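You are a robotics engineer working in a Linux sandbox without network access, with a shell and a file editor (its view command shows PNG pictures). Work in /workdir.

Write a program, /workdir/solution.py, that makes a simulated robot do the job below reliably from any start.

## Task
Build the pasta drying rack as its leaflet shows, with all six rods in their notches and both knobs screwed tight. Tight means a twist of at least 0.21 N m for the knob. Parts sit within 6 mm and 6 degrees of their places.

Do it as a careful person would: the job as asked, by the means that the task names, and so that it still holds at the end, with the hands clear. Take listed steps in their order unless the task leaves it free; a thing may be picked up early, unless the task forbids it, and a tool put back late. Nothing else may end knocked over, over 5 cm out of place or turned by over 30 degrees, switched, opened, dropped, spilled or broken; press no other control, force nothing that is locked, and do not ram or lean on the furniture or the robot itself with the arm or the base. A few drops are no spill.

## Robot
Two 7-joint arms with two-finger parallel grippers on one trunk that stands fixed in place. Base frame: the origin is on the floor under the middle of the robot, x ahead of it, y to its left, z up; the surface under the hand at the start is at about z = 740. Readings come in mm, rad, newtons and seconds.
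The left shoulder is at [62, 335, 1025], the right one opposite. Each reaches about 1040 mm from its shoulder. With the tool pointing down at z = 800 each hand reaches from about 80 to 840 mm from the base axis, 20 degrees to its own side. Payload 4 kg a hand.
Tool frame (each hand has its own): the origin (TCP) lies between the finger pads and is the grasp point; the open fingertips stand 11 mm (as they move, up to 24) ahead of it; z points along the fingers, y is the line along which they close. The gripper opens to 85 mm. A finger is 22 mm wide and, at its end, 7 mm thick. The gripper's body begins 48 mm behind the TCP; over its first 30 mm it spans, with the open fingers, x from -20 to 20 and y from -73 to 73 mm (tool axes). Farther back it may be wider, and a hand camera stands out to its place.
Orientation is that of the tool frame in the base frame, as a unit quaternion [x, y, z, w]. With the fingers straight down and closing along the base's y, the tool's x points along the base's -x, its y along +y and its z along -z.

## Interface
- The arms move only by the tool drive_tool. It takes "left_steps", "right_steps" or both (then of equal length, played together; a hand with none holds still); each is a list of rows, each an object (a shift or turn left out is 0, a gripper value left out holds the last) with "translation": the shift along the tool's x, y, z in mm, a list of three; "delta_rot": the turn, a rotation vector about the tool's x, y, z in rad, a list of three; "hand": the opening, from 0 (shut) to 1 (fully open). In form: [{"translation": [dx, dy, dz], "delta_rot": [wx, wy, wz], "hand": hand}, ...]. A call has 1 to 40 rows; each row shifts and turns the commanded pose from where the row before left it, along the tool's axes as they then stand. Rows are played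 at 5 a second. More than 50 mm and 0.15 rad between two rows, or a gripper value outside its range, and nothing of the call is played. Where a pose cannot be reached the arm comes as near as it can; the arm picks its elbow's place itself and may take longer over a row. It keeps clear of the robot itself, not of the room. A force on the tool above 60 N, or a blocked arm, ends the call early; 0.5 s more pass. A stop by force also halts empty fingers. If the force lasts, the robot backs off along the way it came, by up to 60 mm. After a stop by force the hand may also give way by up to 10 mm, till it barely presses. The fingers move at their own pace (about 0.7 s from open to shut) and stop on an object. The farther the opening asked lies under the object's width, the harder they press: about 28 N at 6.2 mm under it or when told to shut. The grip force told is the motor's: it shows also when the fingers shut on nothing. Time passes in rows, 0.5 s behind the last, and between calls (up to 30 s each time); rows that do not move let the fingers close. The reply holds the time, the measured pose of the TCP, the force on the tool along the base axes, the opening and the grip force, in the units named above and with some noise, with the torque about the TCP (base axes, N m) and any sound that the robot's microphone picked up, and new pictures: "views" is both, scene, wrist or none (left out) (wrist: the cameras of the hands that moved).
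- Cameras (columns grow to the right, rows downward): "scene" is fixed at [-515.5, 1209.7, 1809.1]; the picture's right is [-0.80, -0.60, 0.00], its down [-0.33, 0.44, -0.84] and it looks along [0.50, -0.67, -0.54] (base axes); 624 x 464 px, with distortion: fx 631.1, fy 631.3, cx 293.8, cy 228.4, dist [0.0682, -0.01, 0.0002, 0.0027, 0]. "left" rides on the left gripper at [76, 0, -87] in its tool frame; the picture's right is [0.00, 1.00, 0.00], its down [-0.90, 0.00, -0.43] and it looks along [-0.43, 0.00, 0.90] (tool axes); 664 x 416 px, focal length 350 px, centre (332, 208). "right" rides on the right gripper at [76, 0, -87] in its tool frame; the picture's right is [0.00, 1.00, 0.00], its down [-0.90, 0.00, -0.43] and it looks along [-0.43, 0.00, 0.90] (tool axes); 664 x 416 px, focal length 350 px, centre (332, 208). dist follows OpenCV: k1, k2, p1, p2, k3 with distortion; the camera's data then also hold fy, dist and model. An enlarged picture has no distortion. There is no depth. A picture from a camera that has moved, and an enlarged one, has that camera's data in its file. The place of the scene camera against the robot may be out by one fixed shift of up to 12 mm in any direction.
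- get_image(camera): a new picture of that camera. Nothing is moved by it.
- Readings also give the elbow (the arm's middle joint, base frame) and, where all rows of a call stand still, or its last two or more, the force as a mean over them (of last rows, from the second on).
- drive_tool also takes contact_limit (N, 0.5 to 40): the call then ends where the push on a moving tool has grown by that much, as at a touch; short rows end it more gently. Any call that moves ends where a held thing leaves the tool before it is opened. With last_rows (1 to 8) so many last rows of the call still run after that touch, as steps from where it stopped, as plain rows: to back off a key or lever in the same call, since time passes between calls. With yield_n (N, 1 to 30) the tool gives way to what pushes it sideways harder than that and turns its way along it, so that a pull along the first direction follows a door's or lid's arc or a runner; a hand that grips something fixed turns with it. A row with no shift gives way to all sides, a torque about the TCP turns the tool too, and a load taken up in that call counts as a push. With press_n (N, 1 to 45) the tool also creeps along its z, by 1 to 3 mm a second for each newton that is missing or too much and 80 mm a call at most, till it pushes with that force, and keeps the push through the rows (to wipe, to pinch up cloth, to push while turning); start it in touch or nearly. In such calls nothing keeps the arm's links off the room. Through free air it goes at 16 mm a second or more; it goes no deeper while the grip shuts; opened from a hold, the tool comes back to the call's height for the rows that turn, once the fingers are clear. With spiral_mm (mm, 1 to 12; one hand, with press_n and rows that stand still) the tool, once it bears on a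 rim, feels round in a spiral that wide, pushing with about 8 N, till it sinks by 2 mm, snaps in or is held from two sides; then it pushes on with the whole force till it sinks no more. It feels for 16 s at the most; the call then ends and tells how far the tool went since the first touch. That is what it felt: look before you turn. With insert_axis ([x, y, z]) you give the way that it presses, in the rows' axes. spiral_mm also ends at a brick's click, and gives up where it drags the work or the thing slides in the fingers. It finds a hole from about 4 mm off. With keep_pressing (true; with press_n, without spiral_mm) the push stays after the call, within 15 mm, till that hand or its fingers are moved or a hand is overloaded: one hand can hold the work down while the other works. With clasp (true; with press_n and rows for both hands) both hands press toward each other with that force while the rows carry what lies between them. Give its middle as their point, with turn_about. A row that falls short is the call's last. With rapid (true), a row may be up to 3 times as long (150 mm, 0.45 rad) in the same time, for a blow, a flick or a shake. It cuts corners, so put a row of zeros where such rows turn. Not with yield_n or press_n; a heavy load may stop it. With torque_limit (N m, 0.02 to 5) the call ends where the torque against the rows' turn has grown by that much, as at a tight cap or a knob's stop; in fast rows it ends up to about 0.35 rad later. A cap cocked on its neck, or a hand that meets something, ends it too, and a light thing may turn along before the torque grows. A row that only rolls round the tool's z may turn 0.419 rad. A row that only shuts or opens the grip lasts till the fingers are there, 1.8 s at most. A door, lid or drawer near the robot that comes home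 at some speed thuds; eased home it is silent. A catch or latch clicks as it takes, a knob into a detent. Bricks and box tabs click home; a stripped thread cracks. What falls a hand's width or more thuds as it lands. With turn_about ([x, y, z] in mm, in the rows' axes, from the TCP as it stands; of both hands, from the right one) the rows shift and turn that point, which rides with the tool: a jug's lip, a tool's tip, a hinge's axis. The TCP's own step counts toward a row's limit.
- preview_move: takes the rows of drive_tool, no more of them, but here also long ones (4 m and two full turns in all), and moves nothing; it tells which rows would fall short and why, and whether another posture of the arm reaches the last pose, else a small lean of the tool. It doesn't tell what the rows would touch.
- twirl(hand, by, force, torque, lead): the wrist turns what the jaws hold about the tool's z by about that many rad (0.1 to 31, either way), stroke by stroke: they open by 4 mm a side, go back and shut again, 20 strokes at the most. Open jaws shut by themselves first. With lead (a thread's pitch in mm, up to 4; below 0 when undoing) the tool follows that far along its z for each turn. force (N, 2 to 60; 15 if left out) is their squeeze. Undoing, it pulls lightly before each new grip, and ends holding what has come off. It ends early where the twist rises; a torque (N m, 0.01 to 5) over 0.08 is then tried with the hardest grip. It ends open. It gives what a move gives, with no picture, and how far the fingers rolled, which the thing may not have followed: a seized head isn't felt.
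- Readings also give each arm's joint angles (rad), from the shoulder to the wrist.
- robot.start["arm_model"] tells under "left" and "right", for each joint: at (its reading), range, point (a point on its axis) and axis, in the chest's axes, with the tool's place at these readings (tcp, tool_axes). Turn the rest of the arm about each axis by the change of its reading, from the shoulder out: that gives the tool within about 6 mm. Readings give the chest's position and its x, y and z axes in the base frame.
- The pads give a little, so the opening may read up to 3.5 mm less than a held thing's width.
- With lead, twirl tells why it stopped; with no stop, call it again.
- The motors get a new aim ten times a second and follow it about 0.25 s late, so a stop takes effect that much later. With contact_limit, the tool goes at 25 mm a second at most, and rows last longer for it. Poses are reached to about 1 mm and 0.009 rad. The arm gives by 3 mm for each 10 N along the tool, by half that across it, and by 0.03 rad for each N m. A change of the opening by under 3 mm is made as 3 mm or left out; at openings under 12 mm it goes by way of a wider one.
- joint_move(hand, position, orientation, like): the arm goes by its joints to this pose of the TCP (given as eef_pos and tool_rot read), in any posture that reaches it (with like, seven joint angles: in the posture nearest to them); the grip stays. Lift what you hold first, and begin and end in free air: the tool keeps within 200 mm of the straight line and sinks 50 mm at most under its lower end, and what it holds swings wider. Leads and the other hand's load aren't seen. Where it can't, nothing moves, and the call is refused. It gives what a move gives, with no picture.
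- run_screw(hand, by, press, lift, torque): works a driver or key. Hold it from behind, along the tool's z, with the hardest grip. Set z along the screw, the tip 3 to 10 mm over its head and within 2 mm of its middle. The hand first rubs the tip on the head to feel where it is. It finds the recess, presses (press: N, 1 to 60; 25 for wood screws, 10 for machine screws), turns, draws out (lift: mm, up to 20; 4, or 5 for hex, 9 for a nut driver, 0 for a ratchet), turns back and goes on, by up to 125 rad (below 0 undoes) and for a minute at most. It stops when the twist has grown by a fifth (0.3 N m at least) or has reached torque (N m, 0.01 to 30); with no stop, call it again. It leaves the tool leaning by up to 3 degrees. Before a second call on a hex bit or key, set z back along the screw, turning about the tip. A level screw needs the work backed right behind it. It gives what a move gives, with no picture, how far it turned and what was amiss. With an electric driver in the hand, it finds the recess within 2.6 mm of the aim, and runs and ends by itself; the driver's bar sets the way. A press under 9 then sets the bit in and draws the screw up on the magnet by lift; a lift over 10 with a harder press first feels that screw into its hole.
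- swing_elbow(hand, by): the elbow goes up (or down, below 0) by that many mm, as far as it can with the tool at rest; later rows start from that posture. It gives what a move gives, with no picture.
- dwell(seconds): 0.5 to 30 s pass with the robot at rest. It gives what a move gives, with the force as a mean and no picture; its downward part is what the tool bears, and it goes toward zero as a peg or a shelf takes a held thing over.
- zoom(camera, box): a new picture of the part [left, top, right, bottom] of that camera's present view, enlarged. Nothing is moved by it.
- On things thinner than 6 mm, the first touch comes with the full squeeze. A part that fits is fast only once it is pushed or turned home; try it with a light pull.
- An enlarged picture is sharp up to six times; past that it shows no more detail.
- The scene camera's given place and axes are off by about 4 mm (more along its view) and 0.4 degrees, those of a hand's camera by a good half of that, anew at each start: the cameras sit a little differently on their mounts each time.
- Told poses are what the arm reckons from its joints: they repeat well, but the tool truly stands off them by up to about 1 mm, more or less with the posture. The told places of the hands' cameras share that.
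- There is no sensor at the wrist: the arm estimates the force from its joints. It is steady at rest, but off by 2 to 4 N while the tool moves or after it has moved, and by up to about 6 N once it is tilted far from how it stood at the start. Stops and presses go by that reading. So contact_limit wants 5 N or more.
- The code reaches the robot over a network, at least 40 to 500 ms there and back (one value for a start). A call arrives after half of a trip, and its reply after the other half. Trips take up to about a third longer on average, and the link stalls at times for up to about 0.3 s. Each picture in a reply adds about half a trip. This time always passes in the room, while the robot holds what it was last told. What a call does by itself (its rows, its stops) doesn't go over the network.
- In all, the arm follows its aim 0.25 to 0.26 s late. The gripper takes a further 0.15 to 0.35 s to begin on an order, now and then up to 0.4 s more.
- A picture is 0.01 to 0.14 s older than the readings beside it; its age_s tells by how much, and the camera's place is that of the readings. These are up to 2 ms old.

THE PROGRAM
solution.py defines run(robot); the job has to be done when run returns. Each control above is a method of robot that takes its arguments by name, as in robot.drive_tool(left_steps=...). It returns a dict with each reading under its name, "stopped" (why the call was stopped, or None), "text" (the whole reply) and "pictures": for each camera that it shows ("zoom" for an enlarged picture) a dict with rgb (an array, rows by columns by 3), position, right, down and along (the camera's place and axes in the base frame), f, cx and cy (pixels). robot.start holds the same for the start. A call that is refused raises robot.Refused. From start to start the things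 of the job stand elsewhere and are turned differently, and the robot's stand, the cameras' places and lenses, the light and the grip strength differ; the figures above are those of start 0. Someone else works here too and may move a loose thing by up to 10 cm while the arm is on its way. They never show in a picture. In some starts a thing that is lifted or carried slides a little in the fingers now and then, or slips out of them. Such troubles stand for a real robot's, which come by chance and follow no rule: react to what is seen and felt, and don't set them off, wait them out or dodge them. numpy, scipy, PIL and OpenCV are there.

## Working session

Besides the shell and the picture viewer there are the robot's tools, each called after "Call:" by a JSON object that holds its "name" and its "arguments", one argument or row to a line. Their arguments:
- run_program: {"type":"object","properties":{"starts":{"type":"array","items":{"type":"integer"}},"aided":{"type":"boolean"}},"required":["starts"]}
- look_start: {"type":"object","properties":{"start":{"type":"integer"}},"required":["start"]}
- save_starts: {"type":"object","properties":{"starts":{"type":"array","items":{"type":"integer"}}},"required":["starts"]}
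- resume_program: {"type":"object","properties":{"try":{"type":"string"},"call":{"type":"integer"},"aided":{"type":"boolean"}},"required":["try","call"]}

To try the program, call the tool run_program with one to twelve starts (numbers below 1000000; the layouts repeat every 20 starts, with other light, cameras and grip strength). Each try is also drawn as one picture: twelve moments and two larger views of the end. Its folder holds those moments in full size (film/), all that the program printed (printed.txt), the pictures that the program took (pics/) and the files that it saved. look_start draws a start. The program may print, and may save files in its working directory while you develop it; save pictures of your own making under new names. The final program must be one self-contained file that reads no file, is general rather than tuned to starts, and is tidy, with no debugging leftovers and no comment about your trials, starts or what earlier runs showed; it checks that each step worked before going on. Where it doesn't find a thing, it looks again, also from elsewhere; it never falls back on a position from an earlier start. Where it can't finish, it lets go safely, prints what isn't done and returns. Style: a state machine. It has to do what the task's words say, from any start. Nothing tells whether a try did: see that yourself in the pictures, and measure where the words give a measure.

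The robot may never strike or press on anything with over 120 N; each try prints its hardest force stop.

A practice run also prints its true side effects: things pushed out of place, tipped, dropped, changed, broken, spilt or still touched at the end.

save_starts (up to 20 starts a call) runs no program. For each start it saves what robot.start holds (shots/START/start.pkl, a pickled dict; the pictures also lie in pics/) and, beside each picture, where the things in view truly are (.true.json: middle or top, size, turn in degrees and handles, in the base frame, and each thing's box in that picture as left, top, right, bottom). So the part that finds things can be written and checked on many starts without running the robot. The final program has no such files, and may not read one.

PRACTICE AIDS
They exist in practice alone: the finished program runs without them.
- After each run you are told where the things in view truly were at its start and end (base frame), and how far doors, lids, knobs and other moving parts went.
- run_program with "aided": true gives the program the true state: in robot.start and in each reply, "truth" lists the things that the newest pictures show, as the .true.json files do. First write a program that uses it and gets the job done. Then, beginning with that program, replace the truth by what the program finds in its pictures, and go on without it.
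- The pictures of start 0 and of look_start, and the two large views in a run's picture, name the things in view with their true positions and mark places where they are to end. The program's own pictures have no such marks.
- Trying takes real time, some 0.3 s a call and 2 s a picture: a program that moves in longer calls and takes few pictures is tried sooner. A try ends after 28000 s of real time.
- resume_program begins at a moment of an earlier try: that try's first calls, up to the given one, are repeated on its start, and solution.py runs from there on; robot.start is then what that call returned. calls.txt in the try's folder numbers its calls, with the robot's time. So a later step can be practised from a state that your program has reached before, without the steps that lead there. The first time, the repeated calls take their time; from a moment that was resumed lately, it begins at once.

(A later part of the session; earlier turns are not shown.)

Call:
{"name": "run_program", "arguments": {
  "starts": [147,148,150,151,155,157,158,160,161,163,164,165]
}}

```text
start 147: the program ran to its end; ended at 2071 s after 1119 calls; force stops 0; side effects: none; picture: runs/028_start147/film.png
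truly, at the start (base frame, mm): rack base middle [432.0, 129.0, 767.0], turned -94.0 degrees; post middle [437.0, 346.0, 764.0], turned 89.0 degrees; notched arm middle [442.0, 476.0, 761.0], turned -91.0 degrees; keeper strip middle [487.0, -195.0, 763.0], turned 178.0 degrees; post middle [438.0, 408.0, 764.0], turned 89.0 degrees; notched arm middle [383.0, 559.0, 761.0], turned 111.0 degrees; keeper strip middle [532.0, -197.0, 763.0], turned 178.0 degrees; rod middle [258.0, -189.0, 764.0], turned -92.0 degrees; rod middle [295.0, -190.0, 764.0], turned -92.0 degrees; rod middle [332.0, -191.0, 764.0], turned -92.0 degrees; rod middle [369.0, -192.0, 764.0], turned -92.0 degrees; rod middle [406.0, -193.0, 764.0], turned -92.0 degrees; rod middle [443.0, -194.0, 764.0], turned -92.0 degrees; knob middle [287.0, 303.0, 755.0], turned -180.0 degrees; knob middle [250.0, 452.0, 760.0], turned -17.0 degrees; pasta rack leaflet middle [719.0, 215.0, 873.0], turned -82.0 degrees
truly, at the end (base frame, mm): rack base middle [432.0, 129.0, 767.0], turned -94.0 degrees; post middle [441.0, 244.0, 870.0], turned -93.0 degrees; notched arm middle [424.0, 14.0, 949.0], turned 87.0 degrees; keeper strip middle [424.0, 14.0, 965.0], turned -93.0 degrees; post middle [424.0, 14.0, 870.0], turned 86.0 degrees; notched arm middle [441.0, 244.0, 949.0], turned -92.0 degrees; keeper strip middle [440.0, 244.0, 965.0], turned 88.0 degrees; rod middle [528.0, 123.0, 953.0], turned -94.0 degrees; rod middle [371.0, 132.0, 953.0], turned -94.0 degrees; rod middle [337.0, 133.0, 953.0], turned -94.0 degrees; rod middle [495.0, 127.0, 953.0], turned -94.0 degrees; rod middle [405.0, 131.0, 953.0], turned -94.0 degrees; rod middle [461.0, 128.0, 953.0], turned 86.0 degrees; knob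 middle [441.0, 244.0, 980.0], turned 153.0 degrees; knob middle [424.0, 14.0, 980.0], turned -72.0 degrees
ALIGN: the post slipped out of the left hand
ALIGN: the rod can't be made out in the hand
The rack is built and both knobs are tight.

start 148: the program ran to its end; ended at 1685 s after 903 calls; force stops 0; side effects: none; picture: runs/028_start148/film.png
truly, at the start (base frame, mm): rack base middle [394.0, 158.0, 767.0], turned 26.0 degrees; post middle [446.0, 355.0, 764.0], turned 90.0 degrees; notched arm middle [449.0, 485.0, 761.0], turned -90.0 degrees; keeper strip middle [507.0, -155.0, 763.0], turned -180.0 degrees; post middle [446.0, 417.0, 764.0], turned 90.0 degrees; notched arm middle [449.0, 549.0, 761.0], turned -90.0 degrees; keeper strip middle [552.0, -155.0, 763.0], turned -180.0 degrees; rod middle [278.0, -155.0, 764.0], turned -90.0 degrees; rod middle [315.0, -155.0, 764.0], turned -90.0 degrees; rod middle [352.0, -155.0, 764.0], turned -90.0 degrees; rod middle [389.0, -155.0, 764.0], turned -90.0 degrees; rod middle [426.0, -155.0, 764.0], turned -90.0 degrees; rod middle [463.0, -155.0, 764.0], turned -90.0 degrees; knob middle [258.0, 333.0, 760.0], turned 37.0 degrees; knob middle [266.0, 430.0, 760.0], turned 126.0 degrees; rod board middle [419.0, -155.0, 753.0], turned -90.0 degrees
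truly, at the end (base frame, mm): rack base middle [394.0, 157.0, 767.0], turned 26.0 degrees; post middle [291.0, 107.0, 870.0], turned -154.0 degrees; notched arm middle [291.0, 107.0, 949.0], turned 27.0 degrees; keeper strip middle [497.0, 208.0, 965.0], turned 28.0 degrees; post middle [497.0, 208.0, 870.0], turned 27.0 degrees; notched arm middle [497.0, 208.0, 949.0], turned -152.0 degrees; keeper strip middle [291.0, 107.0, 965.0], turned -153.0 degrees; rod middle [365.0, 212.0, 953.0], turned 26.0 degrees; rod middle [436.0, 71.0, 953.0], turned -154.0 degrees; rod middle [349.0, 242.0, 953.0], turned 26.0 degrees; rod middle [421.0, 102.0, 953.0], turned -154.0 degrees; rod middle [407.0, 132.0, 953.0], turned 26.0 degrees; rod middle [381.0, 182.0, 953.0], turned -154.0 degrees; knob middle [291.0, 107.0, 980.0], turned 2.0 degrees; knob middle [497.0, 208.0, 980.0], turned 3.0 degrees
The rack is built and both knobs are tight.

start 150: the program ran to its end; ended at 1676 s after 939 calls; force stops 0; side effects: none; picture: runs/028_start150/film.png
truly, at the start (base frame, mm): rack base middle [436.0, 167.0, 767.0], turned -93.0 degrees; post middle [441.0, 373.0, 764.0], turned 93.0 degrees; notched arm middle [438.0, 503.0, 761.0], turned -87.0 degrees; keeper strip middle [498.0, -154.0, 763.0], turned 180.0 degrees; post middle [438.0, 435.0, 764.0], turned 93.0 degrees; notched arm middle [360.0, 591.0, 761.0], turned -84.0 degrees; keeper strip middle [543.0, -154.0, 763.0], turned 180.0 degrees; rod middle [269.0, -152.0, 764.0], turned -90.0 degrees; rod middle [306.0, -152.0, 764.0], turned -90.0 degrees; rod middle [343.0, -153.0, 764.0], turned -90.0 degrees; rod middle [380.0, -153.0, 764.0], turned -90.0 degrees;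 rod middle [417.0, -153.0, 764.0], turned -90.0 degrees; rod middle [454.0, -153.0, 764.0], turned -90.0 degrees; knob middle [270.0, 508.0, 760.0], turned -82.0 degrees; knob middle [292.0, 317.0, 755.0], turned -170.0 degrees; pasta rack leaflet middle [728.0, 121.0, 873.0], turned -81.0 degrees
truly, at the end (base frame, mm): rack base middle [437.0, 167.0, 767.0], turned -93.0 degrees; post middle [442.0, 282.0, 870.0], turned -92.0 degrees; notched arm middle [442.0, 282.0, 949.0], turned -91.0 degrees; keeper strip middle [431.0, 52.0, 965.0], turned 88.0 degrees; post middle [431.0, 52.0, 870.0], turned 87.0 degrees; notched arm middle [431.0, 52.0, 949.0], turned 88.0 degrees; keeper strip middle [442.0, 282.0, 965.0], turned 89.0 degrees; rod middle [409.0, 170.0, 953.0], turned 87.0 degrees; rod middle [499.0, 166.0, 953.0], turned -93.0 degrees; rod middle [533.0, 164.0, 953.0], turned -93.0 degrees; rod middle [341.0, 170.0, 953.0], turned 87.0 degrees; rod middle [375.0, 170.0, 953.0], turned 87.0 degrees; rod middle [465.0, 169.0, 953.0], turned 87.0 degrees; knob middle [431.0, 52.0, 980.0], turned 156.0 degrees; knob middle [442.0, 282.0, 980.0], turned 110.0 degrees
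The rack is built and both knobs are tight.

start 151: the program ran to its end; ended at 1785 s after 961 calls; force stops 0; side effects: none; picture: runs/028_start151/film.png
truly, at the start (base frame, mm): rack base middle [392.0, 199.0, 767.0], turned -13.0 degrees; post middle [443.0, 367.0, 764.0], turned 90.0 degrees; notched arm middle [447.0, 497.0, 761.0], turned -90.0 degrees; keeper strip middle [488.0, -187.0, 763.0], turned -180.0 degrees; post middle [444.0, 429.0, 764.0], turned 90.0 degrees; notched arm middle [447.0, 561.0, 761.0], turned -90.0 degrees; keeper strip middle [533.0, -187.0, 763.0], turned -180.0 degrees; rod middle [259.0, -189.0, 764.0], turned -90.0 degrees; rod middle [296.0, -189.0, 764.0], turned -90.0 degrees; rod middle [333.0, -188.0, 764.0], turned -90.0 degrees; rod middle [370.0, -188.0, 764.0], turned -90.0 degrees; rod middle [407.0, -188.0, 764.0], turned -90.0 degrees; rod middle [444.0, -188.0, 764.0], turned -90.0 degrees; knob middle [231.0, 520.0, 755.0], turned 80.0 degrees; knob middle [253.0, 414.0, 760.0], turned 7.0 degrees; pasta rack leaflet middle [738.0, 128.0, 873.0], turned -77.0 degrees
truly, at the end (base frame, mm): rack base middle [392.0, 200.0, 767.0], turned -13.0 degrees; post middle [280.0, 225.0, 870.0], turned 168.0 degrees; notched arm middle [280.0, 225.0, 949.0], turned -11.0 degrees; keeper strip middle [505.0, 174.0, 965.0], turned 168.0 degrees; post middle [505.0, 174.0, 870.0], turned 167.0 degrees; notched arm middle [505.0, 174.0, 949.0], turned 168.0 degrees; keeper strip middle [280.0, 225.0, 965.0], turned 169.0 degrees; rod middle [396.0, 228.0, 953.0], turned -13.0 degrees; rod middle [373.0, 106.0, 953.0], turned -13.0 degrees; rod middle [410.0, 294.0, 953.0],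 turned -13.0 degrees; rod middle [386.0, 173.0, 953.0], turned -13.0 degrees; rod middle [404.0, 261.0, 953.0], turned -13.0 degrees; rod middle [382.0, 139.0, 953.0], turned -13.0 degrees; knob middle [280.0, 225.0, 980.0], turned 10.0 degrees; knob middle [505.0, 174.0, 980.0], turned -171.0 degrees
The rack is built and both knobs are tight.

start 155: the program ran to its end; ended at 1680 s after 901 calls; force stops 0; side effects: none; picture: runs/028_start155/film.png
truly, at the start (base frame, mm): rack base middle [395.0, 170.0, 767.0], turned -16.0 degrees; post middle [446.0, 355.0, 764.0], turned 90.0 degrees; notched arm middle [449.0, 485.0, 761.0], turned -90.0 degrees; keeper strip middle [492.0, -157.0, 763.0], turned -177.0 degrees; post middle [446.0, 417.0, 764.0], turned 90.0 degrees; notched arm middle [449.0, 549.0, 761.0], turned -90.0 degrees; keeper strip middle [537.0, -154.0, 763.0], turned -177.0 degrees; rod middle [263.0, -171.0, 764.0], turned -87.0 degrees; rod middle [300.0, -169.0, 764.0], turned -87.0 degrees; rod middle [337.0, -167.0, 764.0], turned -87.0 degrees; rod middle [374.0, -164.0, 764.0], turned -87.0 degrees; rod middle [411.0, -162.0, 764.0], turned -87.0 degrees; rod middle [448.0, -160.0, 764.0], turned -87.0 degrees; knob middle [301.0, 550.0, 760.0], turned -45.0 degrees; knob middle [290.0, 461.0, 760.0], turned -149.0 degrees; pasta rack leaflet middle [738.0, 151.0, 873.0], turned -98.0 degrees
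truly, at the end (base frame, mm): rack base middle [395.0, 170.0, 767.0], turned -16.0 degrees; post middle [505.0, 138.0, 870.0], turned 164.0 degrees; notched arm middle [284.0, 203.0, 949.0], turned -15.0 degrees; keeper strip middle [505.0, 138.0, 965.0], turned -15.0 degrees; post middle [284.0, 203.0, 870.0], turned 165.0 degrees; notched arm middle [505.0, 138.0, 949.0], turned 165.0 degrees; keeper strip middle [284.0, 203.0, 965.0], turned -15.0 degrees; rod middle [378.0, 111.0, 953.0], turned -16.0 degrees; rod middle [402.0, 198.0, 953.0], turned -16.0 degrees; rod middle [411.0, 231.0, 953.0], turned -16.0 degrees; rod middle [421.0, 263.0, 953.0], turned -16.0 degrees; rod middle [369.0, 78.0, 953.0], turned 164.0 degrees; rod middle [387.0, 144.0, 953.0], turned -16.0 degrees; knob middle [505.0, 138.0, 980.0], turned 50.0 degrees; knob middle [284.0, 203.0, 980.0], turned 51.0 degrees
The rack is built and both knobs are tight.

start 157: the program ran to its end; ended at 1631 s after 953 calls; force stops 0; side effects: none; picture: runs/028_start157/film.png
truly, at the start (base frame, mm): rack base middle [411.0, 36.0, 767.0], turned -92.0 degrees; post middle [440.0, 248.0, 764.0], turned 93.0 degrees; notched arm middle [436.0, 378.0, 761.0], turned -87.0 degrees; keeper strip middle [507.0, -255.0, 763.0], turned -180.0 degrees; post middle [436.0, 310.0, 764.0], turned 93.0 degrees; notched arm middle [445.0, 474.0, 761.0], turned -101.0 degrees; keeper strip middle [552.0, -255.0, 763.0], turned -180.0 degrees; rod middle [278.0, -255.0, 764.0], turned -90.0 degrees; rod middle [315.0, -255.0, 764.0], turned -90.0 degrees; rod middle [352.0, -255.0, 764.0], turned -90.0 degrees; rod middle [389.0, -255.0, 764.0], turned -90.0 degrees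; rod middle [426.0, -255.0, 764.0], turned -90.0 degrees; rod middle [463.0, -255.0, 764.0], turned -90.0 degrees; knob middle [282.0, 367.0, 760.0], turned -41.0 degrees; knob middle [282.0, 449.0, 760.0], turned 143.0 degrees; rod board middle [419.0, -255.0, 753.0], turned -90.0 degrees
truly, at the end (base frame, mm): rack base middle [411.0, 36.0, 767.0], turned -92.0 degrees; post middle [407.0, -79.0, 870.0], turned 88.0 degrees; notched arm middle [415.0, 151.0, 949.0], turned -90.0 degrees; keeper strip middle [407.0, -79.0, 965.0], turned -91.0 degrees; post middle [415.0, 151.0, 870.0], turned -91.0 degrees; notched arm middle [407.0, -79.0, 949.0], turned 89.0 degrees; keeper strip middle [415.0, 151.0, 965.0], turned 90.0 degrees; rod middle [383.0, 38.0, 953.0], turned -92.0 degrees; rod middle [439.0, 38.0, 953.0], turned -92.0 degrees; rod middle [473.0, 37.0, 953.0], turned -92.0 degrees; rod middle [507.0, 35.0, 953.0], turned -92.0 degrees; rod middle [315.0, 38.0, 953.0], turned -92.0 degrees; rod middle [349.0, 38.0, 953.0], turned 88.0 degrees; knob middle [415.0, 151.0, 980.0], turned -158.0 degrees; knob middle [407.0, -79.0, 980.0], turned 64.0 degrees
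The rack is built and both knobs are tight.

start 158: the program ran to its end; ended at 1681 s after 960 calls; force stops 0; side effects: none; picture: runs/028_start158/film.png
truly, at the start (base frame, mm): rack base middle [478.0, 165.0, 767.0], turned 0.0 degrees; post middle [546.0, 305.0, 764.0], turned 90.0 degrees; notched arm middle [428.0, 426.0, 761.0], turned 87.0 degrees; keeper strip middle [616.0, -270.0, 763.0], turned 180.0 degrees; post middle [546.0, 367.0, 764.0], turned 90.0 degrees; notched arm middle [549.0, 499.0, 761.0], turned -90.0 degrees; keeper strip middle [661.0, -270.0, 763.0], turned 180.0 degrees; rod middle [387.0, -268.0, 764.0], turned -90.0 degrees; rod middle [424.0, -268.0, 764.0], turned -90.0 degrees; rod middle [461.0, -268.0, 764.0], turned -90.0 degrees; rod middle [498.0, -268.0, 764.0], turned -90.0 degrees; rod middle [535.0, -269.0, 764.0], turned -90.0 degrees; rod middle [572.0, -269.0, 764.0], turned -90.0 degrees; knob middle [332.0, 492.0, 755.0], turned -84.0 degrees; knob middle [371.0, 296.0, 760.0], turned -150.0 degrees; rod board middle [528.0, -269.0, 753.0], turned -90.0 degrees
truly, at the end (base frame, mm): rack base middle [478.0, 165.0, 767.0], turned 0.0 degrees; post middle [363.0, 165.0, 870.0], turned -179.0 degrees; notched arm middle [363.0, 165.0, 949.0], turned 2.0 degrees; keeper strip middle [363.0, 165.0, 965.0], turned 2.0 degrees; post middle [592.0, 165.0, 870.0], turned 0.0 degrees; notched arm middle [592.0, 165.0, 949.0], turned -179.0 degrees; keeper strip middle [592.0, 165.0, 965.0], turned 1.0 degrees; rod middle [477.0, 193.0, 953.0], turned 0.0 degrees; rod middle [478.0, 137.0, 953.0], turned 0.0 degrees; rod middle [479.0, 103.0, 953.0], turned 0.0 degrees; rod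 middle [476.0, 227.0, 953.0], turned 180.0 degrees; rod middle [481.0, 69.0, 953.0], turned 0.0 degrees; rod middle [476.0, 261.0, 953.0], turned 0.0 degrees; knob middle [363.0, 165.0, 980.0], turned -157.0 degrees; knob middle [592.0, 165.0, 980.0], turned 113.0 degrees
The rack is built and both knobs are tight.

start 160: the program ran to its end; ended at 1999 s after 1102 calls; force stops 0; side effects: none; picture: runs/028_start160/film.png
truly, at the start (base frame, mm): rack base middle [403.0, 39.0, 767.0], turned -166.0 degrees; post middle [446.0, 255.0, 764.0], turned 90.0 degrees; notched arm middle [449.0, 385.0, 761.0], turned -90.0 degrees; keeper strip middle [497.0, -256.0, 763.0], turned 177.0 degrees; post middle [446.0, 317.0, 764.0], turned 90.0 degrees; notched arm middle [435.0, 463.0, 761.0], turned 71.0 degrees; keeper strip middle [542.0, -258.0, 763.0], turned 177.0 degrees; rod middle [268.0, -246.0, 764.0], turned -93.0 degrees; rod middle [305.0, -247.0, 764.0], turned -93.0 degrees; rod middle [342.0, -249.0, 764.0], turned -93.0 degrees; rod middle [379.0, -251.0, 764.0], turned -93.0 degrees; rod middle [416.0, -253.0, 764.0], turned -93.0 degrees; rod middle [453.0, -254.0, 764.0], turned -93.0 degrees; knob middle [265.0, 431.0, 760.0], turned -77.0 degrees; knob middle [245.0, 215.0, 752.0], turned 122.0 degrees; rod board middle [409.0, -252.0, 753.0], turned -93.0 degrees
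truly, at the end (base frame, mm): rack base middle [403.0, 39.0, 767.0], turned -166.0 degrees; post middle [514.0, 67.0, 870.0], turned 15.0 degrees; notched arm middle [291.0, 12.0, 949.0], turned 14.0 degrees; keeper strip middle [291.0, 12.0, 965.0], turned -166.0 degrees; post middle [291.0, 12.0, 870.0], turned -166.0 degrees; notched arm middle [515.0, 67.0, 949.0], turned -165.0 degrees; keeper strip middle [514.0, 67.0, 965.0], turned 16.0 degrees; rod middle [411.0, 12.0, 953.0], turned -166.0 degrees; rod middle [419.0, -21.0, 953.0], turned -166.0 degrees; rod middle [388.0, 99.0, 953.0], turned -166.0 degrees; rod middle [426.0, -54.0, 953.0], turned -166.0 degrees; rod middle [379.0, 132.0, 953.0], turned 14.0 degrees; rod middle [397.0, 67.0, 953.0], turned 14.0 degrees; knob middle [514.0, 67.0, 980.0], turned 81.0 degrees; knob middle [291.0, 12.0, 980.0], turned 81.0 degrees
PICK: the fingers met something on their way to the post
SCREW: the right hand was stopped in turning: the arm was blocked (forearm on the robot's body); the commanded pose is now the measured one
RECOVER: the right arm was stopped: stopped in row 1 (right hand): the arm was blocked (forearm on the robot's body); the commanded pose is now the measured one
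The rack is built and both knobs are tight.

start 161: the program ran to its end; ended at 1669 s after 949 calls; force stops 0; side effects: none; picture: runs/028_start161/film.png
truly, at the start (base frame, mm): rack base middle [417.0, 122.0, 767.0], turned -88.0 degrees; post middle [446.0, 355.0, 764.0], turned 90.0 degrees; notched arm middle [449.0, 485.0, 761.0], turned -90.0 degrees; keeper strip middle [493.0, -178.0, 763.0], turned -175.0 degrees; post middle [446.0, 417.0, 764.0], turned 90.0 degrees; notched arm middle [449.0, 549.0, 761.0], turned -90.0 degrees; keeper strip middle [538.0, -174.0, 763.0], turned -175.0 degrees; rod middle [265.0, -196.0, 764.0], turned -85.0 degrees; rod middle [301.0, -193.0, 764.0], turned -85.0 degrees; rod middle [338.0, -190.0, 764.0], turned -85.0 degrees; rod middle [375.0, -187.0, 764.0], turned -85.0 degrees; rod middle [412.0, -184.0, 764.0], turned -85.0 degrees; rod middle [449.0, -181.0, 764.0], turned -85.0 degrees; knob middle [243.0, 527.0, 755.0], turned -12.0 degrees; knob middle [259.0, 409.0, 760.0], turned 91.0 degrees; rod board middle [405.0, -185.0, 753.0], turned -85.0 degrees
truly, at the end (base frame, mm): rack base middle [417.0, 122.0, 767.0], turned -87.0 degrees; post middle [412.0, 237.0, 870.0], turned -86.0 degrees; notched arm middle [412.0, 237.0, 949.0], turned -86.0 degrees; keeper strip middle [422.0, 7.0, 965.0], turned -87.0 degrees; post middle [422.0, 7.0, 870.0], turned 92.0 degrees; notched arm middle [422.0, 7.0, 949.0], turned 93.0 degrees; keeper strip middle [412.0, 237.0, 965.0], turned 94.0 degrees; rod middle [356.0, 119.0, 953.0], turned -88.0 degrees; rod middle [479.0, 129.0, 953.0], turned -87.0 degrees; rod middle [322.0, 116.0, 953.0], turned -88.0 degrees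; rod middle [513.0, 127.0, 953.0], turned -88.0 degrees; rod middle [445.0, 126.0, 953.0], turned -87.0 degrees; rod middle [390.0, 122.0, 953.0], turned 92.0 degrees; knob middle [422.0, 7.0, 980.0], turned -156.0 degrees; knob middle [412.0, 237.0, 980.0], turned -64.0 degrees
The rack is built and both knobs are tight.

start 163: the program ran to its end; ended at 1885 s after 1026 calls; force stops 0; side effects: none; picture: runs/028_start163/film.png
truly, at the start (base frame, mm): rack base middle [436.0, 143.0, 767.0], turned -84.0 degrees; post middle [446.0, 355.0, 764.0], turned 90.0 degrees; notched arm middle [449.0, 485.0, 761.0], turned -90.0 degrees; keeper strip middle [501.0, -165.0, 763.0], turned 179.0 degrees; post middle [446.0, 417.0, 764.0], turned 90.0 degrees; notched arm middle [240.0, 556.0, 757.0], turned -174.0 degrees; keeper strip middle [546.0, -166.0, 763.0], turned 179.0 degrees; rod middle [272.0, -161.0, 764.0], turned -91.0 degrees; rod middle [309.0, -162.0, 764.0], turned -91.0 degrees; rod middle [346.0, -162.0, 764.0], turned -91.0 degrees; rod middle [383.0, -163.0, 764.0], turned -91.0 degrees; rod middle [419.0, -163.0, 764.0], turned -91.0 degrees; rod middle [456.0, -164.0, 764.0], turned -91.0 degrees; knob middle [283.0, 340.0, 760.0], turned 66.0 degrees; knob middle [520.0, 602.0, 755.0], turned 172.0 degrees; rod board middle [413.0, -163.0, 753.0], turned -91.0 degrees
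truly, at the end (base frame, mm): rack base middle [436.0, 142.0, 767.0], turned -84.0 degrees; post middle [424.0, 257.0, 870.0], turned -83.0 degrees; notched arm middle [448.0, 28.0, 949.0], turned 97.0 degrees; keeper strip middle [448.0, 28.0, 965.0], turned 97.0 degrees; post middle [448.0, 28.0, 870.0], turned 96.0 degrees; notched arm middle [424.0, 257.0, 949.0], turned -82.0 degrees; keeper strip middle [424.0, 257.0, 965.0], turned 98.0 degrees; rod middle [409.0, 138.0, 953.0], turned -84.0 degrees; rod middle [464.0, 146.0, 953.0], turned -84.0 degrees; rod middle [498.0, 151.0, 953.0], turned 96.0 degrees; rod middle [531.0, 154.0, 953.0], turned 96.0 degrees; rod middle [341.0, 130.0, 953.0], turned 96.0 degrees; rod middle [375.0, 135.0, 953.0], turned 96.0 degrees; knob middle [448.0, 28.0, 980.0], turned -18.0 degrees; knob middle [424.0, 257.0, 980.0], turned 29.0 degrees
The rack is built and both knobs are tight.

start 164: the program ran to its end; ended at 1843 s after 1025 calls; force stops 0; side effects: none; picture: runs/028_start164/film.png
truly, at the start (base frame, mm): rack base middle [386.0, 133.0, 767.0], turned 163.0 degrees; post middle [431.0, 362.0, 764.0], turned 88.0 degrees; notched arm middle [438.0, 492.0, 761.0], turned -92.0 degrees; keeper strip middle [506.0, -185.0, 763.0], turned 180.0 degrees; post middle [433.0, 424.0, 764.0], turned 88.0 degrees; notched arm middle [348.0, 594.0, 761.0], turned 92.0 degrees; keeper strip middle [551.0, -185.0, 763.0], turned 180.0 degrees; rod middle [277.0, -184.0, 764.0], turned -90.0 degrees; rod middle [314.0, -184.0, 764.0], turned -90.0 degrees; rod middle [351.0, -184.0, 764.0], turned -90.0 degrees; rod middle [388.0, -184.0, 764.0], turned -90.0 degrees; rod middle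 [425.0, -184.0, 764.0], turned -90.0 degrees; rod middle [462.0, -184.0, 764.0], turned -90.0 degrees; knob middle [285.0, 399.0, 760.0], turned 25.0 degrees; knob middle [235.0, 311.0, 755.0], turned -170.0 degrees; pasta rack leaflet middle [742.0, 143.0, 873.0], turned -79.0 degrees
truly, at the end (base frame, mm): rack base middle [386.0, 133.0, 767.0], turned 163.0 degrees; post middle [496.0, 100.0, 870.0], turned -17.0 degrees; notched arm middle [496.0, 100.0, 949.0], turned 164.0 degrees; keeper strip middle [496.0, 100.0, 965.0], turned 164.0 degrees; post middle [276.0, 166.0, 870.0], turned 164.0 degrees; notched arm middle [276.0, 166.0, 949.0], turned -14.0 degrees; keeper strip middle [276.0, 166.0, 965.0], turned 165.0 degrees; rod middle [369.0, 73.0, 953.0], turned -17.0 degrees; rod middle [403.0, 193.0, 953.0], turned -17.0 degrees; rod middle [361.0, 40.0, 953.0], turned -17.0 degrees; rod middle [413.0, 225.0, 953.0], turned -17.0 degrees; rod middle [379.0, 106.0, 953.0], turned 163.0 degrees; rod middle [393.0, 160.0, 953.0], turned 163.0 degrees; knob middle [496.0, 100.0, 980.0], turned -130.0 degrees; knob middle [276.0, 166.0, 980.0], turned 52.0 degrees
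The rack is built and both knobs are tight.

start 165: the program ran to its end; ended at 2066 s after 991 calls; force stops 1, the hardest at 60 N; side effects: none; picture: runs/028_start165/film.png
truly, at the start (base frame, mm): rack base middle [445.0, 125.0, 767.0], turned -163.0 degrees; post middle [496.0, 305.0, 764.0], turned 90.0 degrees; notched arm middle [499.0, 435.0, 761.0], turned -90.0 degrees; keeper strip middle [541.0, -162.0, 763.0], turned -178.0 degrees; post middle [496.0, 367.0, 764.0], turned 90.0 degrees; notched arm middle [545.0, 523.0, 761.0], turned -68.0 degrees; keeper strip middle [586.0, -160.0, 763.0], turned -178.0 degrees; rod middle [312.0, -171.0, 764.0], turned -88.0 degrees; rod middle [349.0, -170.0, 764.0], turned -88.0 degrees; rod middle [386.0, -168.0, 764.0], turned -88.0 degrees; rod middle [423.0, -167.0, 764.0], turned -88.0 degrees; rod middle [460.0, -165.0, 764.0], turned -88.0 degrees; rod middle [497.0, -164.0, 764.0], turned -88.0 degrees; knob middle [285.0, 299.0, 755.0], turned -84.0 degrees; knob middle [366.0, 522.0, 760.0], turned -76.0 degrees; pasta rack leaflet middle [787.0, 122.0, 873.0], turned -76.0 degrees
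truly, at the end (base frame, mm): rack base middle [445.0, 125.0, 767.0], turned -163.0 degrees; post middle [335.0, 92.0, 870.0], turned -162.0 degrees; notched arm middle [335.0, 92.0, 949.0], turned 19.0 degrees; keeper strip middle [334.0, 92.0, 965.0], turned -161.0 degrees; post middle [555.0, 159.0, 870.0], turned 17.0 degrees; notched arm middle [555.0, 159.0, 949.0], turned -162.0 degrees; keeper strip middle [555.0, 159.0, 965.0], turned -163.0 degrees; rod middle [425.0, 184.0, 953.0], turned 17.0 degrees; rod middle [463.0, 66.0, 953.0], turned 17.0 degrees; rod middle [452.0, 99.0, 953.0], turned 17.0 degrees; rod middle [435.0, 152.0, 953.0], turned 17.0 degrees; rod middle [416.0, 217.0, 953.0], turned 17.0 degrees; rod middle [474.0, 34.0, 953.0], turned -163.0 degrees; knob middle [335.0, 92.0, 980.0], turned -139.0 degrees; knob middle [555.0, 159.0, 980.0], turned 174.0 degrees
APPROACH: the right arm was stopped: stopped (right hand): the force on the tool passed its limit at 60 N (the readings are from after the stop); the commanded pose is now the measured one
The rack is built and both knobs are tight.
```

```bash
cd /workdir; cp solution.py /tmp/solution_028.py; cp -r dev /tmp/dev_028; ls runs/028_start160 runs/028_start165; grep -n -i "block\|stopped\|limit" runs/028_start160/calls.txt | head -20; head -5 runs/028_start160/calls.txt; cat runs/028_start160/printed.txt
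```

```text
runs/028_start160:
calls.txt
film
film.png
pics
printed.txt
solution.py

runs/028_start165:
calls.txt
film
film.png
pics
printed.txt
solution.py
1 2.0 s joint_move
2 4.9 s joint_move
3 8.9 s joint_move
4 13.0 s joint_move
5 14.1 s dwell
PICK: the fingers met something on their way to the post
SCREW: the right hand was stopped in turning: the arm was blocked (forearm on the robot's body); the commanded pose is now the measured one
RECOVER: the right arm was stopped: stopped in row 1 (right hand): the arm was blocked (forearm on the robot's body); the commanded pose is now the measured one
The rack is built and both knobs are tight.
```

View /workdir/runs/028_start160/film.png

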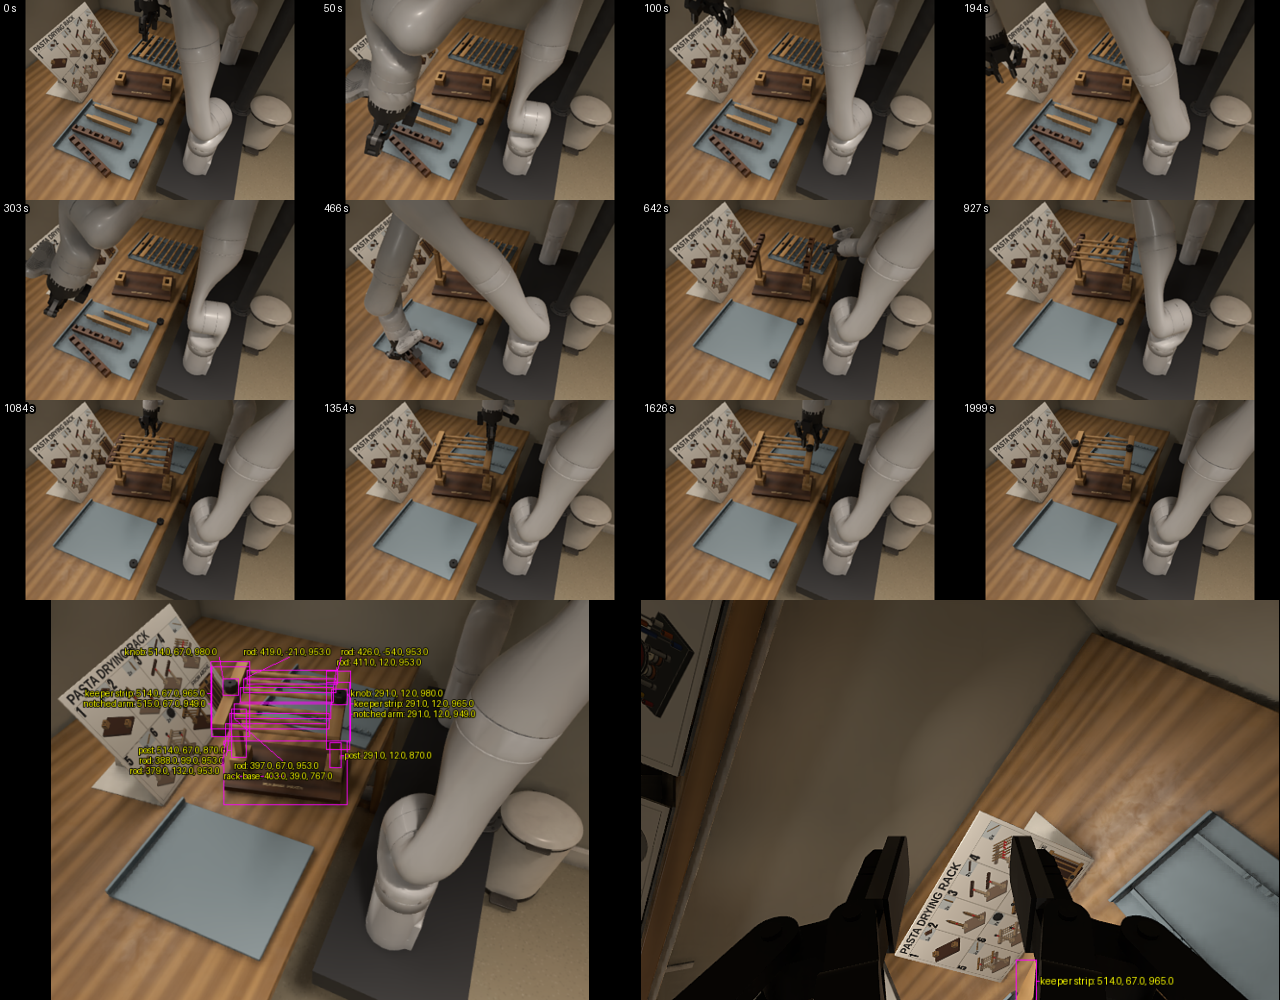

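View /workdir/runs/028_start165/film.png

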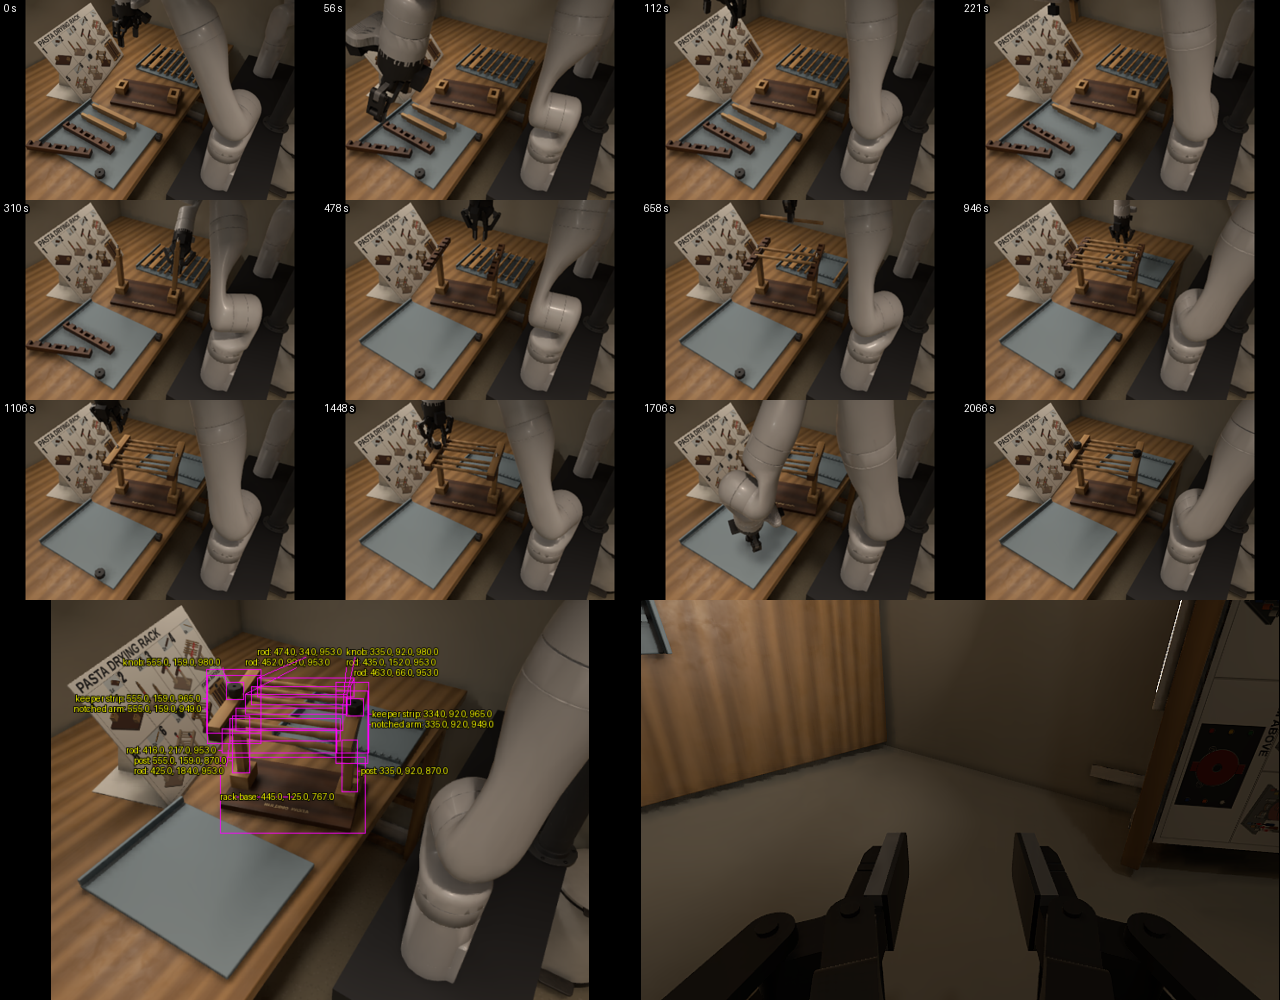

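```bash
cd /workdir; grep -n twirl runs/028_start160/calls.txt; echo; grep -n twirl runs/028_start165/calls.txt; echo; awk '$2>1250' runs/028_start160/calls.txt | awk '{printf "%s:%s:%s  ", $1,$2,$4} NR%6==0{print ""}' | head -60; ls runs/028_start160/pics | tail -5; ls runs/028_start160/pics | wc -l; ls runs/028_start160/film
```

```text
911:911 1354.2 s twirl
986:986 1530.5 s twirl
990:990 1578.2 s twirl
994:994 1626.5 s twirl
998:998 1669.5 s twirl
1076:1076 1817.2 s twirl
1080:1080 1864.8 s twirl
1084:1084 1913.5 s twirl
1088:1088 1961.8 s twirl
1092:1092 1986.9 s twirl

760:760 1269.0 s twirl
764:764 1319.8 s twirl
768:768 1370.7 s twirl
772:772 1421.5 s twirl
776:776 1447.8 s twirl
963:963 1884.6 s twirl
967:967 1934.5 s twirl
971:971 1984.7 s twirl
975:975 2034.0 s twirl
979:979 2050.2 s twirl

854:1251.3:joint_move  855:1252.4:dwell  856:1252.5:zoom  857:1256.2:joint_move  858:1257.3:dwell  859:1257.4:zoom  
860:1260.7:joint_move  861:1261.7:dwell  862:1261.8:zoom  863:1275.7:drive_tool  864:1277.8:joint_move  865:1280.5:joint_move  
866:1284.8:joint_move  867:1288.0:joint_move  868:1289.5:joint_move  869:1290.6:dwell  870:1290.6:zoom  871:1291.9:drive_tool  
872:1293.0:dwell  873:1293.0:zoom  874:1294.8:drive_tool  875:1295.9:drive_tool  876:1296.7:drive_tool  877:1297.5:drive_tool  
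878:1299.3:drive_tool  879:1300.4:dwell  880:1301.6:drive_tool  881:1302.6:dwell  882:1304.2:drive_tool  883:1305.3:dwell  
884:1305.4:get_image  885:1308.0:joint_move  886:1309.6:joint_move  887:1310.7:dwell  888:1310.8:get_image  889:1312.1:joint_move  
890:1313.2:drive_tool  891:1314.3:dwell  892:1314.4:get_image  893:1315.7:drive_tool  894:1316.8:dwell  895:1316.9:get_image  
896:1318.1:drive_tool  897:1318.9:drive_tool  898:1319.6:drive_tool  899:1320.4:drive_tool  900:1321.2:drive_tool  901:1322.0:drive_tool  
902:1322.8:drive_tool  903:1323.8:drive_tool  904:1324.5:drive_tool  905:1325.3:drive_tool  906:1326.1:drive_tool  907:1326.9:drive_tool  
908:1330.3:drive_tool  909:1331.4:dwell  910:1331.5:get_image  911:1354.2:twirl  912:1355.3:dwell  913:1356.3:dwell  
914:1357.9:drive_tool  915:1358.6:drive_tool  916:1359.7:dwell  917:1360.8:dwell  918:1362.4:joint_move  919:1367.4:joint_move  
920:1372.3:joint_move  921:1373.7:drive_tool  922:1374.8:dwell  923:1374.9:get_image  924:1378.2:joint_move  925:1379.2:dwell  
926:1379.3:get_image  927:1382.2:joint_move  928:1386.5:joint_move  929:1388.2:joint_move  930:1391.5:joint_move  931:1393.4:joint_move  
932:1394.5:dwell  933:1394.6:get_image  934:1397.9:joint_move  935:1398.9:dwell  936:1399.0:get_image  937:1402.5:joint_move  
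938:1405.9:joint_move  939:1407.0:dwell  940:1407.0:get_image  941:1410.7:joint_move  942:1411.8:dwell  943:1411.8:get_image  
944:1413.7:joint_move  945:1414.7:dwell  946:1414.8:get_image  947:1417.7:joint_move  948:1420.5:joint_move  949:1421.5:dwell  
950:1421.6:get_image  951:1423.7:joint_move  952:1424.8:dwell  953:1424.9:get_image  954:1438.4:joint_move  955:1440.3:joint_move  
956:1441.4:dwell  957:1441.5:zoom  958:1445.5:joint_move  959:1446.6:dwell  960:1446.7:zoom  961:1451.5:joint_move  
962:1452.6:dwell  963:1452.7:zoom  964:1467.4:drive_tool  965:1470.3:joint_move  966:1472.5:joint_move  967:1475.9:joint_move  
968:1477.4:joint_move  969:1478.4:dwell  970:1478.5:zoom  971:1479.7:drive_tool  972:1480.8:dwell  973:1480.9:zoom  
974:1482.7:drive_tool  975:1483.7:drive_tool  976:1484.5:drive_tool  977:1485.2:drive_tool  978:1486.0:drive_tool  979:1486.8:drive_tool  
980:1487.6:drive_tool  981:1488.4:drive_tool  982:1490.1:drive_tool  983:1491.2:dwell  984:1492.6:drive_tool  985:1493.7:dwell  
986:1530.5:twirl  987:1531.6:dwell  988:1531.7:get_image  989:1532.8:drive_tool  990:1578.2:twirl  991:1579.3:dwell  
992:1579.3:get_image  993:1580.4:drive_tool  994:1626.5:twirl  995:1627.5:dwell  996:1627.6:get_image  997:1628.7:drive_tool  
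998:1669.5:twirl  999:1670.6:dwell  1000:1670.7:get_image  1001:1672.6:drive_tool  1002:1673.6:dwell  1003:1673.7:zoom  
1004:1675.0:drive_tool  1005:1676.0:dwell  1006:1676.1:zoom  1007:1690.7:drive_tool  1008:1693.8:joint_move  1009:1696.9:joint_move  
1010:1698.0:dwell  1011:1698.0:zoom  1012:1699.4:drive_tool  1013:1700.5:dwell  1014:1700.6:zoom  1015:1703.0:drive_tool  
1016:1704.1:drive_tool  1017:1704.9:drive_tool  1018:1705.7:drive_tool  1019:1707.5:drive_tool  1020:1708.6:dwell  1021:1709.8:drive_tool  
1022:1710.8:dwell  1023:1712.4:drive_tool  1024:1713.5:dwell  1025:1713.6:get_image  1026:1717.7:joint_move  1027:1718.8:dwell  
1028:1718.9:get_image  1029:1720.2:joint_move  1030:1721.1:drive_tool  1031:1722.9:drive_tool  1032:1724.0:dwell  1033:1724.8:drive_tool  
1034:1726.0:drive_tool  1035:1727.6:drive_tool  1036:1729.9:drive_tool  1037:1731.5:joint_move  1038:1733.8:joint_move  1039:1736.2:joint_move  
1040:1738.8:joint_move  1041:1740.5:joint_move  1042:1741.6:dwell  1043:1741.7:zoom  1044:1743.0:drive_tool  1045:1744.1:dwell  
1046:1744.2:zoom  1047:1746.1:drive_tool  1048:1747.1:drive_tool  1049:1747.9:drive_tool  1050:1748.7:drive_tool  1051:1750.4:drive_tool  
1052:1751.5:dwell  1053:1752.7:drive_tool  1054:1753.8:dwell  1055:1756.1:drive_tool  1056:1757.2:dwell  1057:1757.3:get_image  
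1058:1760.3:joint_move  1059:1764.7:joint_move  1060:1765.8:dwell  1061:1765.8:get_image  1062:1767.3:joint_move  1063:1768.2:drive_tool  
1064:1769.3:dwell  1065:1769.4:get_image  1066:1770.6:drive_tool  1067:1771.7:dwell  1068:1771.7:get_image  1069:1773.0:drive_tool  
1070:1773.8:drive_tool  1071:1774.6:drive_tool  1072:1775.3:drive_tool  1073:1778.7:drive_tool  1074:1779.8:dwell  1075:1779.9:get_image  
1076:1817.2:twirl  1077:1818.3:dwell  1078:1818.4:get_image  1079:1819.5:drive_tool  1080:1864.8:twirl  1081:1865.8:dwell  
1082:1865.9:get_image  1083:1867.0:drive_tool  1084:1913.5:twirl  1085:1914.6:dwell  1086:1914.7:get_image  1087:1915.8:drive_tool  
1088:1961.8:twirl  1089:1962.8:dwell  1090:1962.9:get_image  1091:1964.0:drive_tool  1092:1986.9:twirl  1093:1987.9:dwell  
1094:1988.0:get_image  1095:1989.9:drive_tool  1096:1991.0:dwell  1097:1991.0:zoom  1098:1992.3:drive_tool  1099:1993.3:dwell  
1100:1993.4:zoom  1101:1996.5:joint_move  1102:1998.7:joint_move  992_left.png
996_left.json
996_left.png
999_left.json
999_left.png
412
00_0s.png
01_50s.png
02_100s.png
03_194s.png
04_303s.png
05_466s.png
06_642s.png
07_927s.png
08_1084s.png
09_1354s.png
10_1626s.png
11_1999s.png
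```

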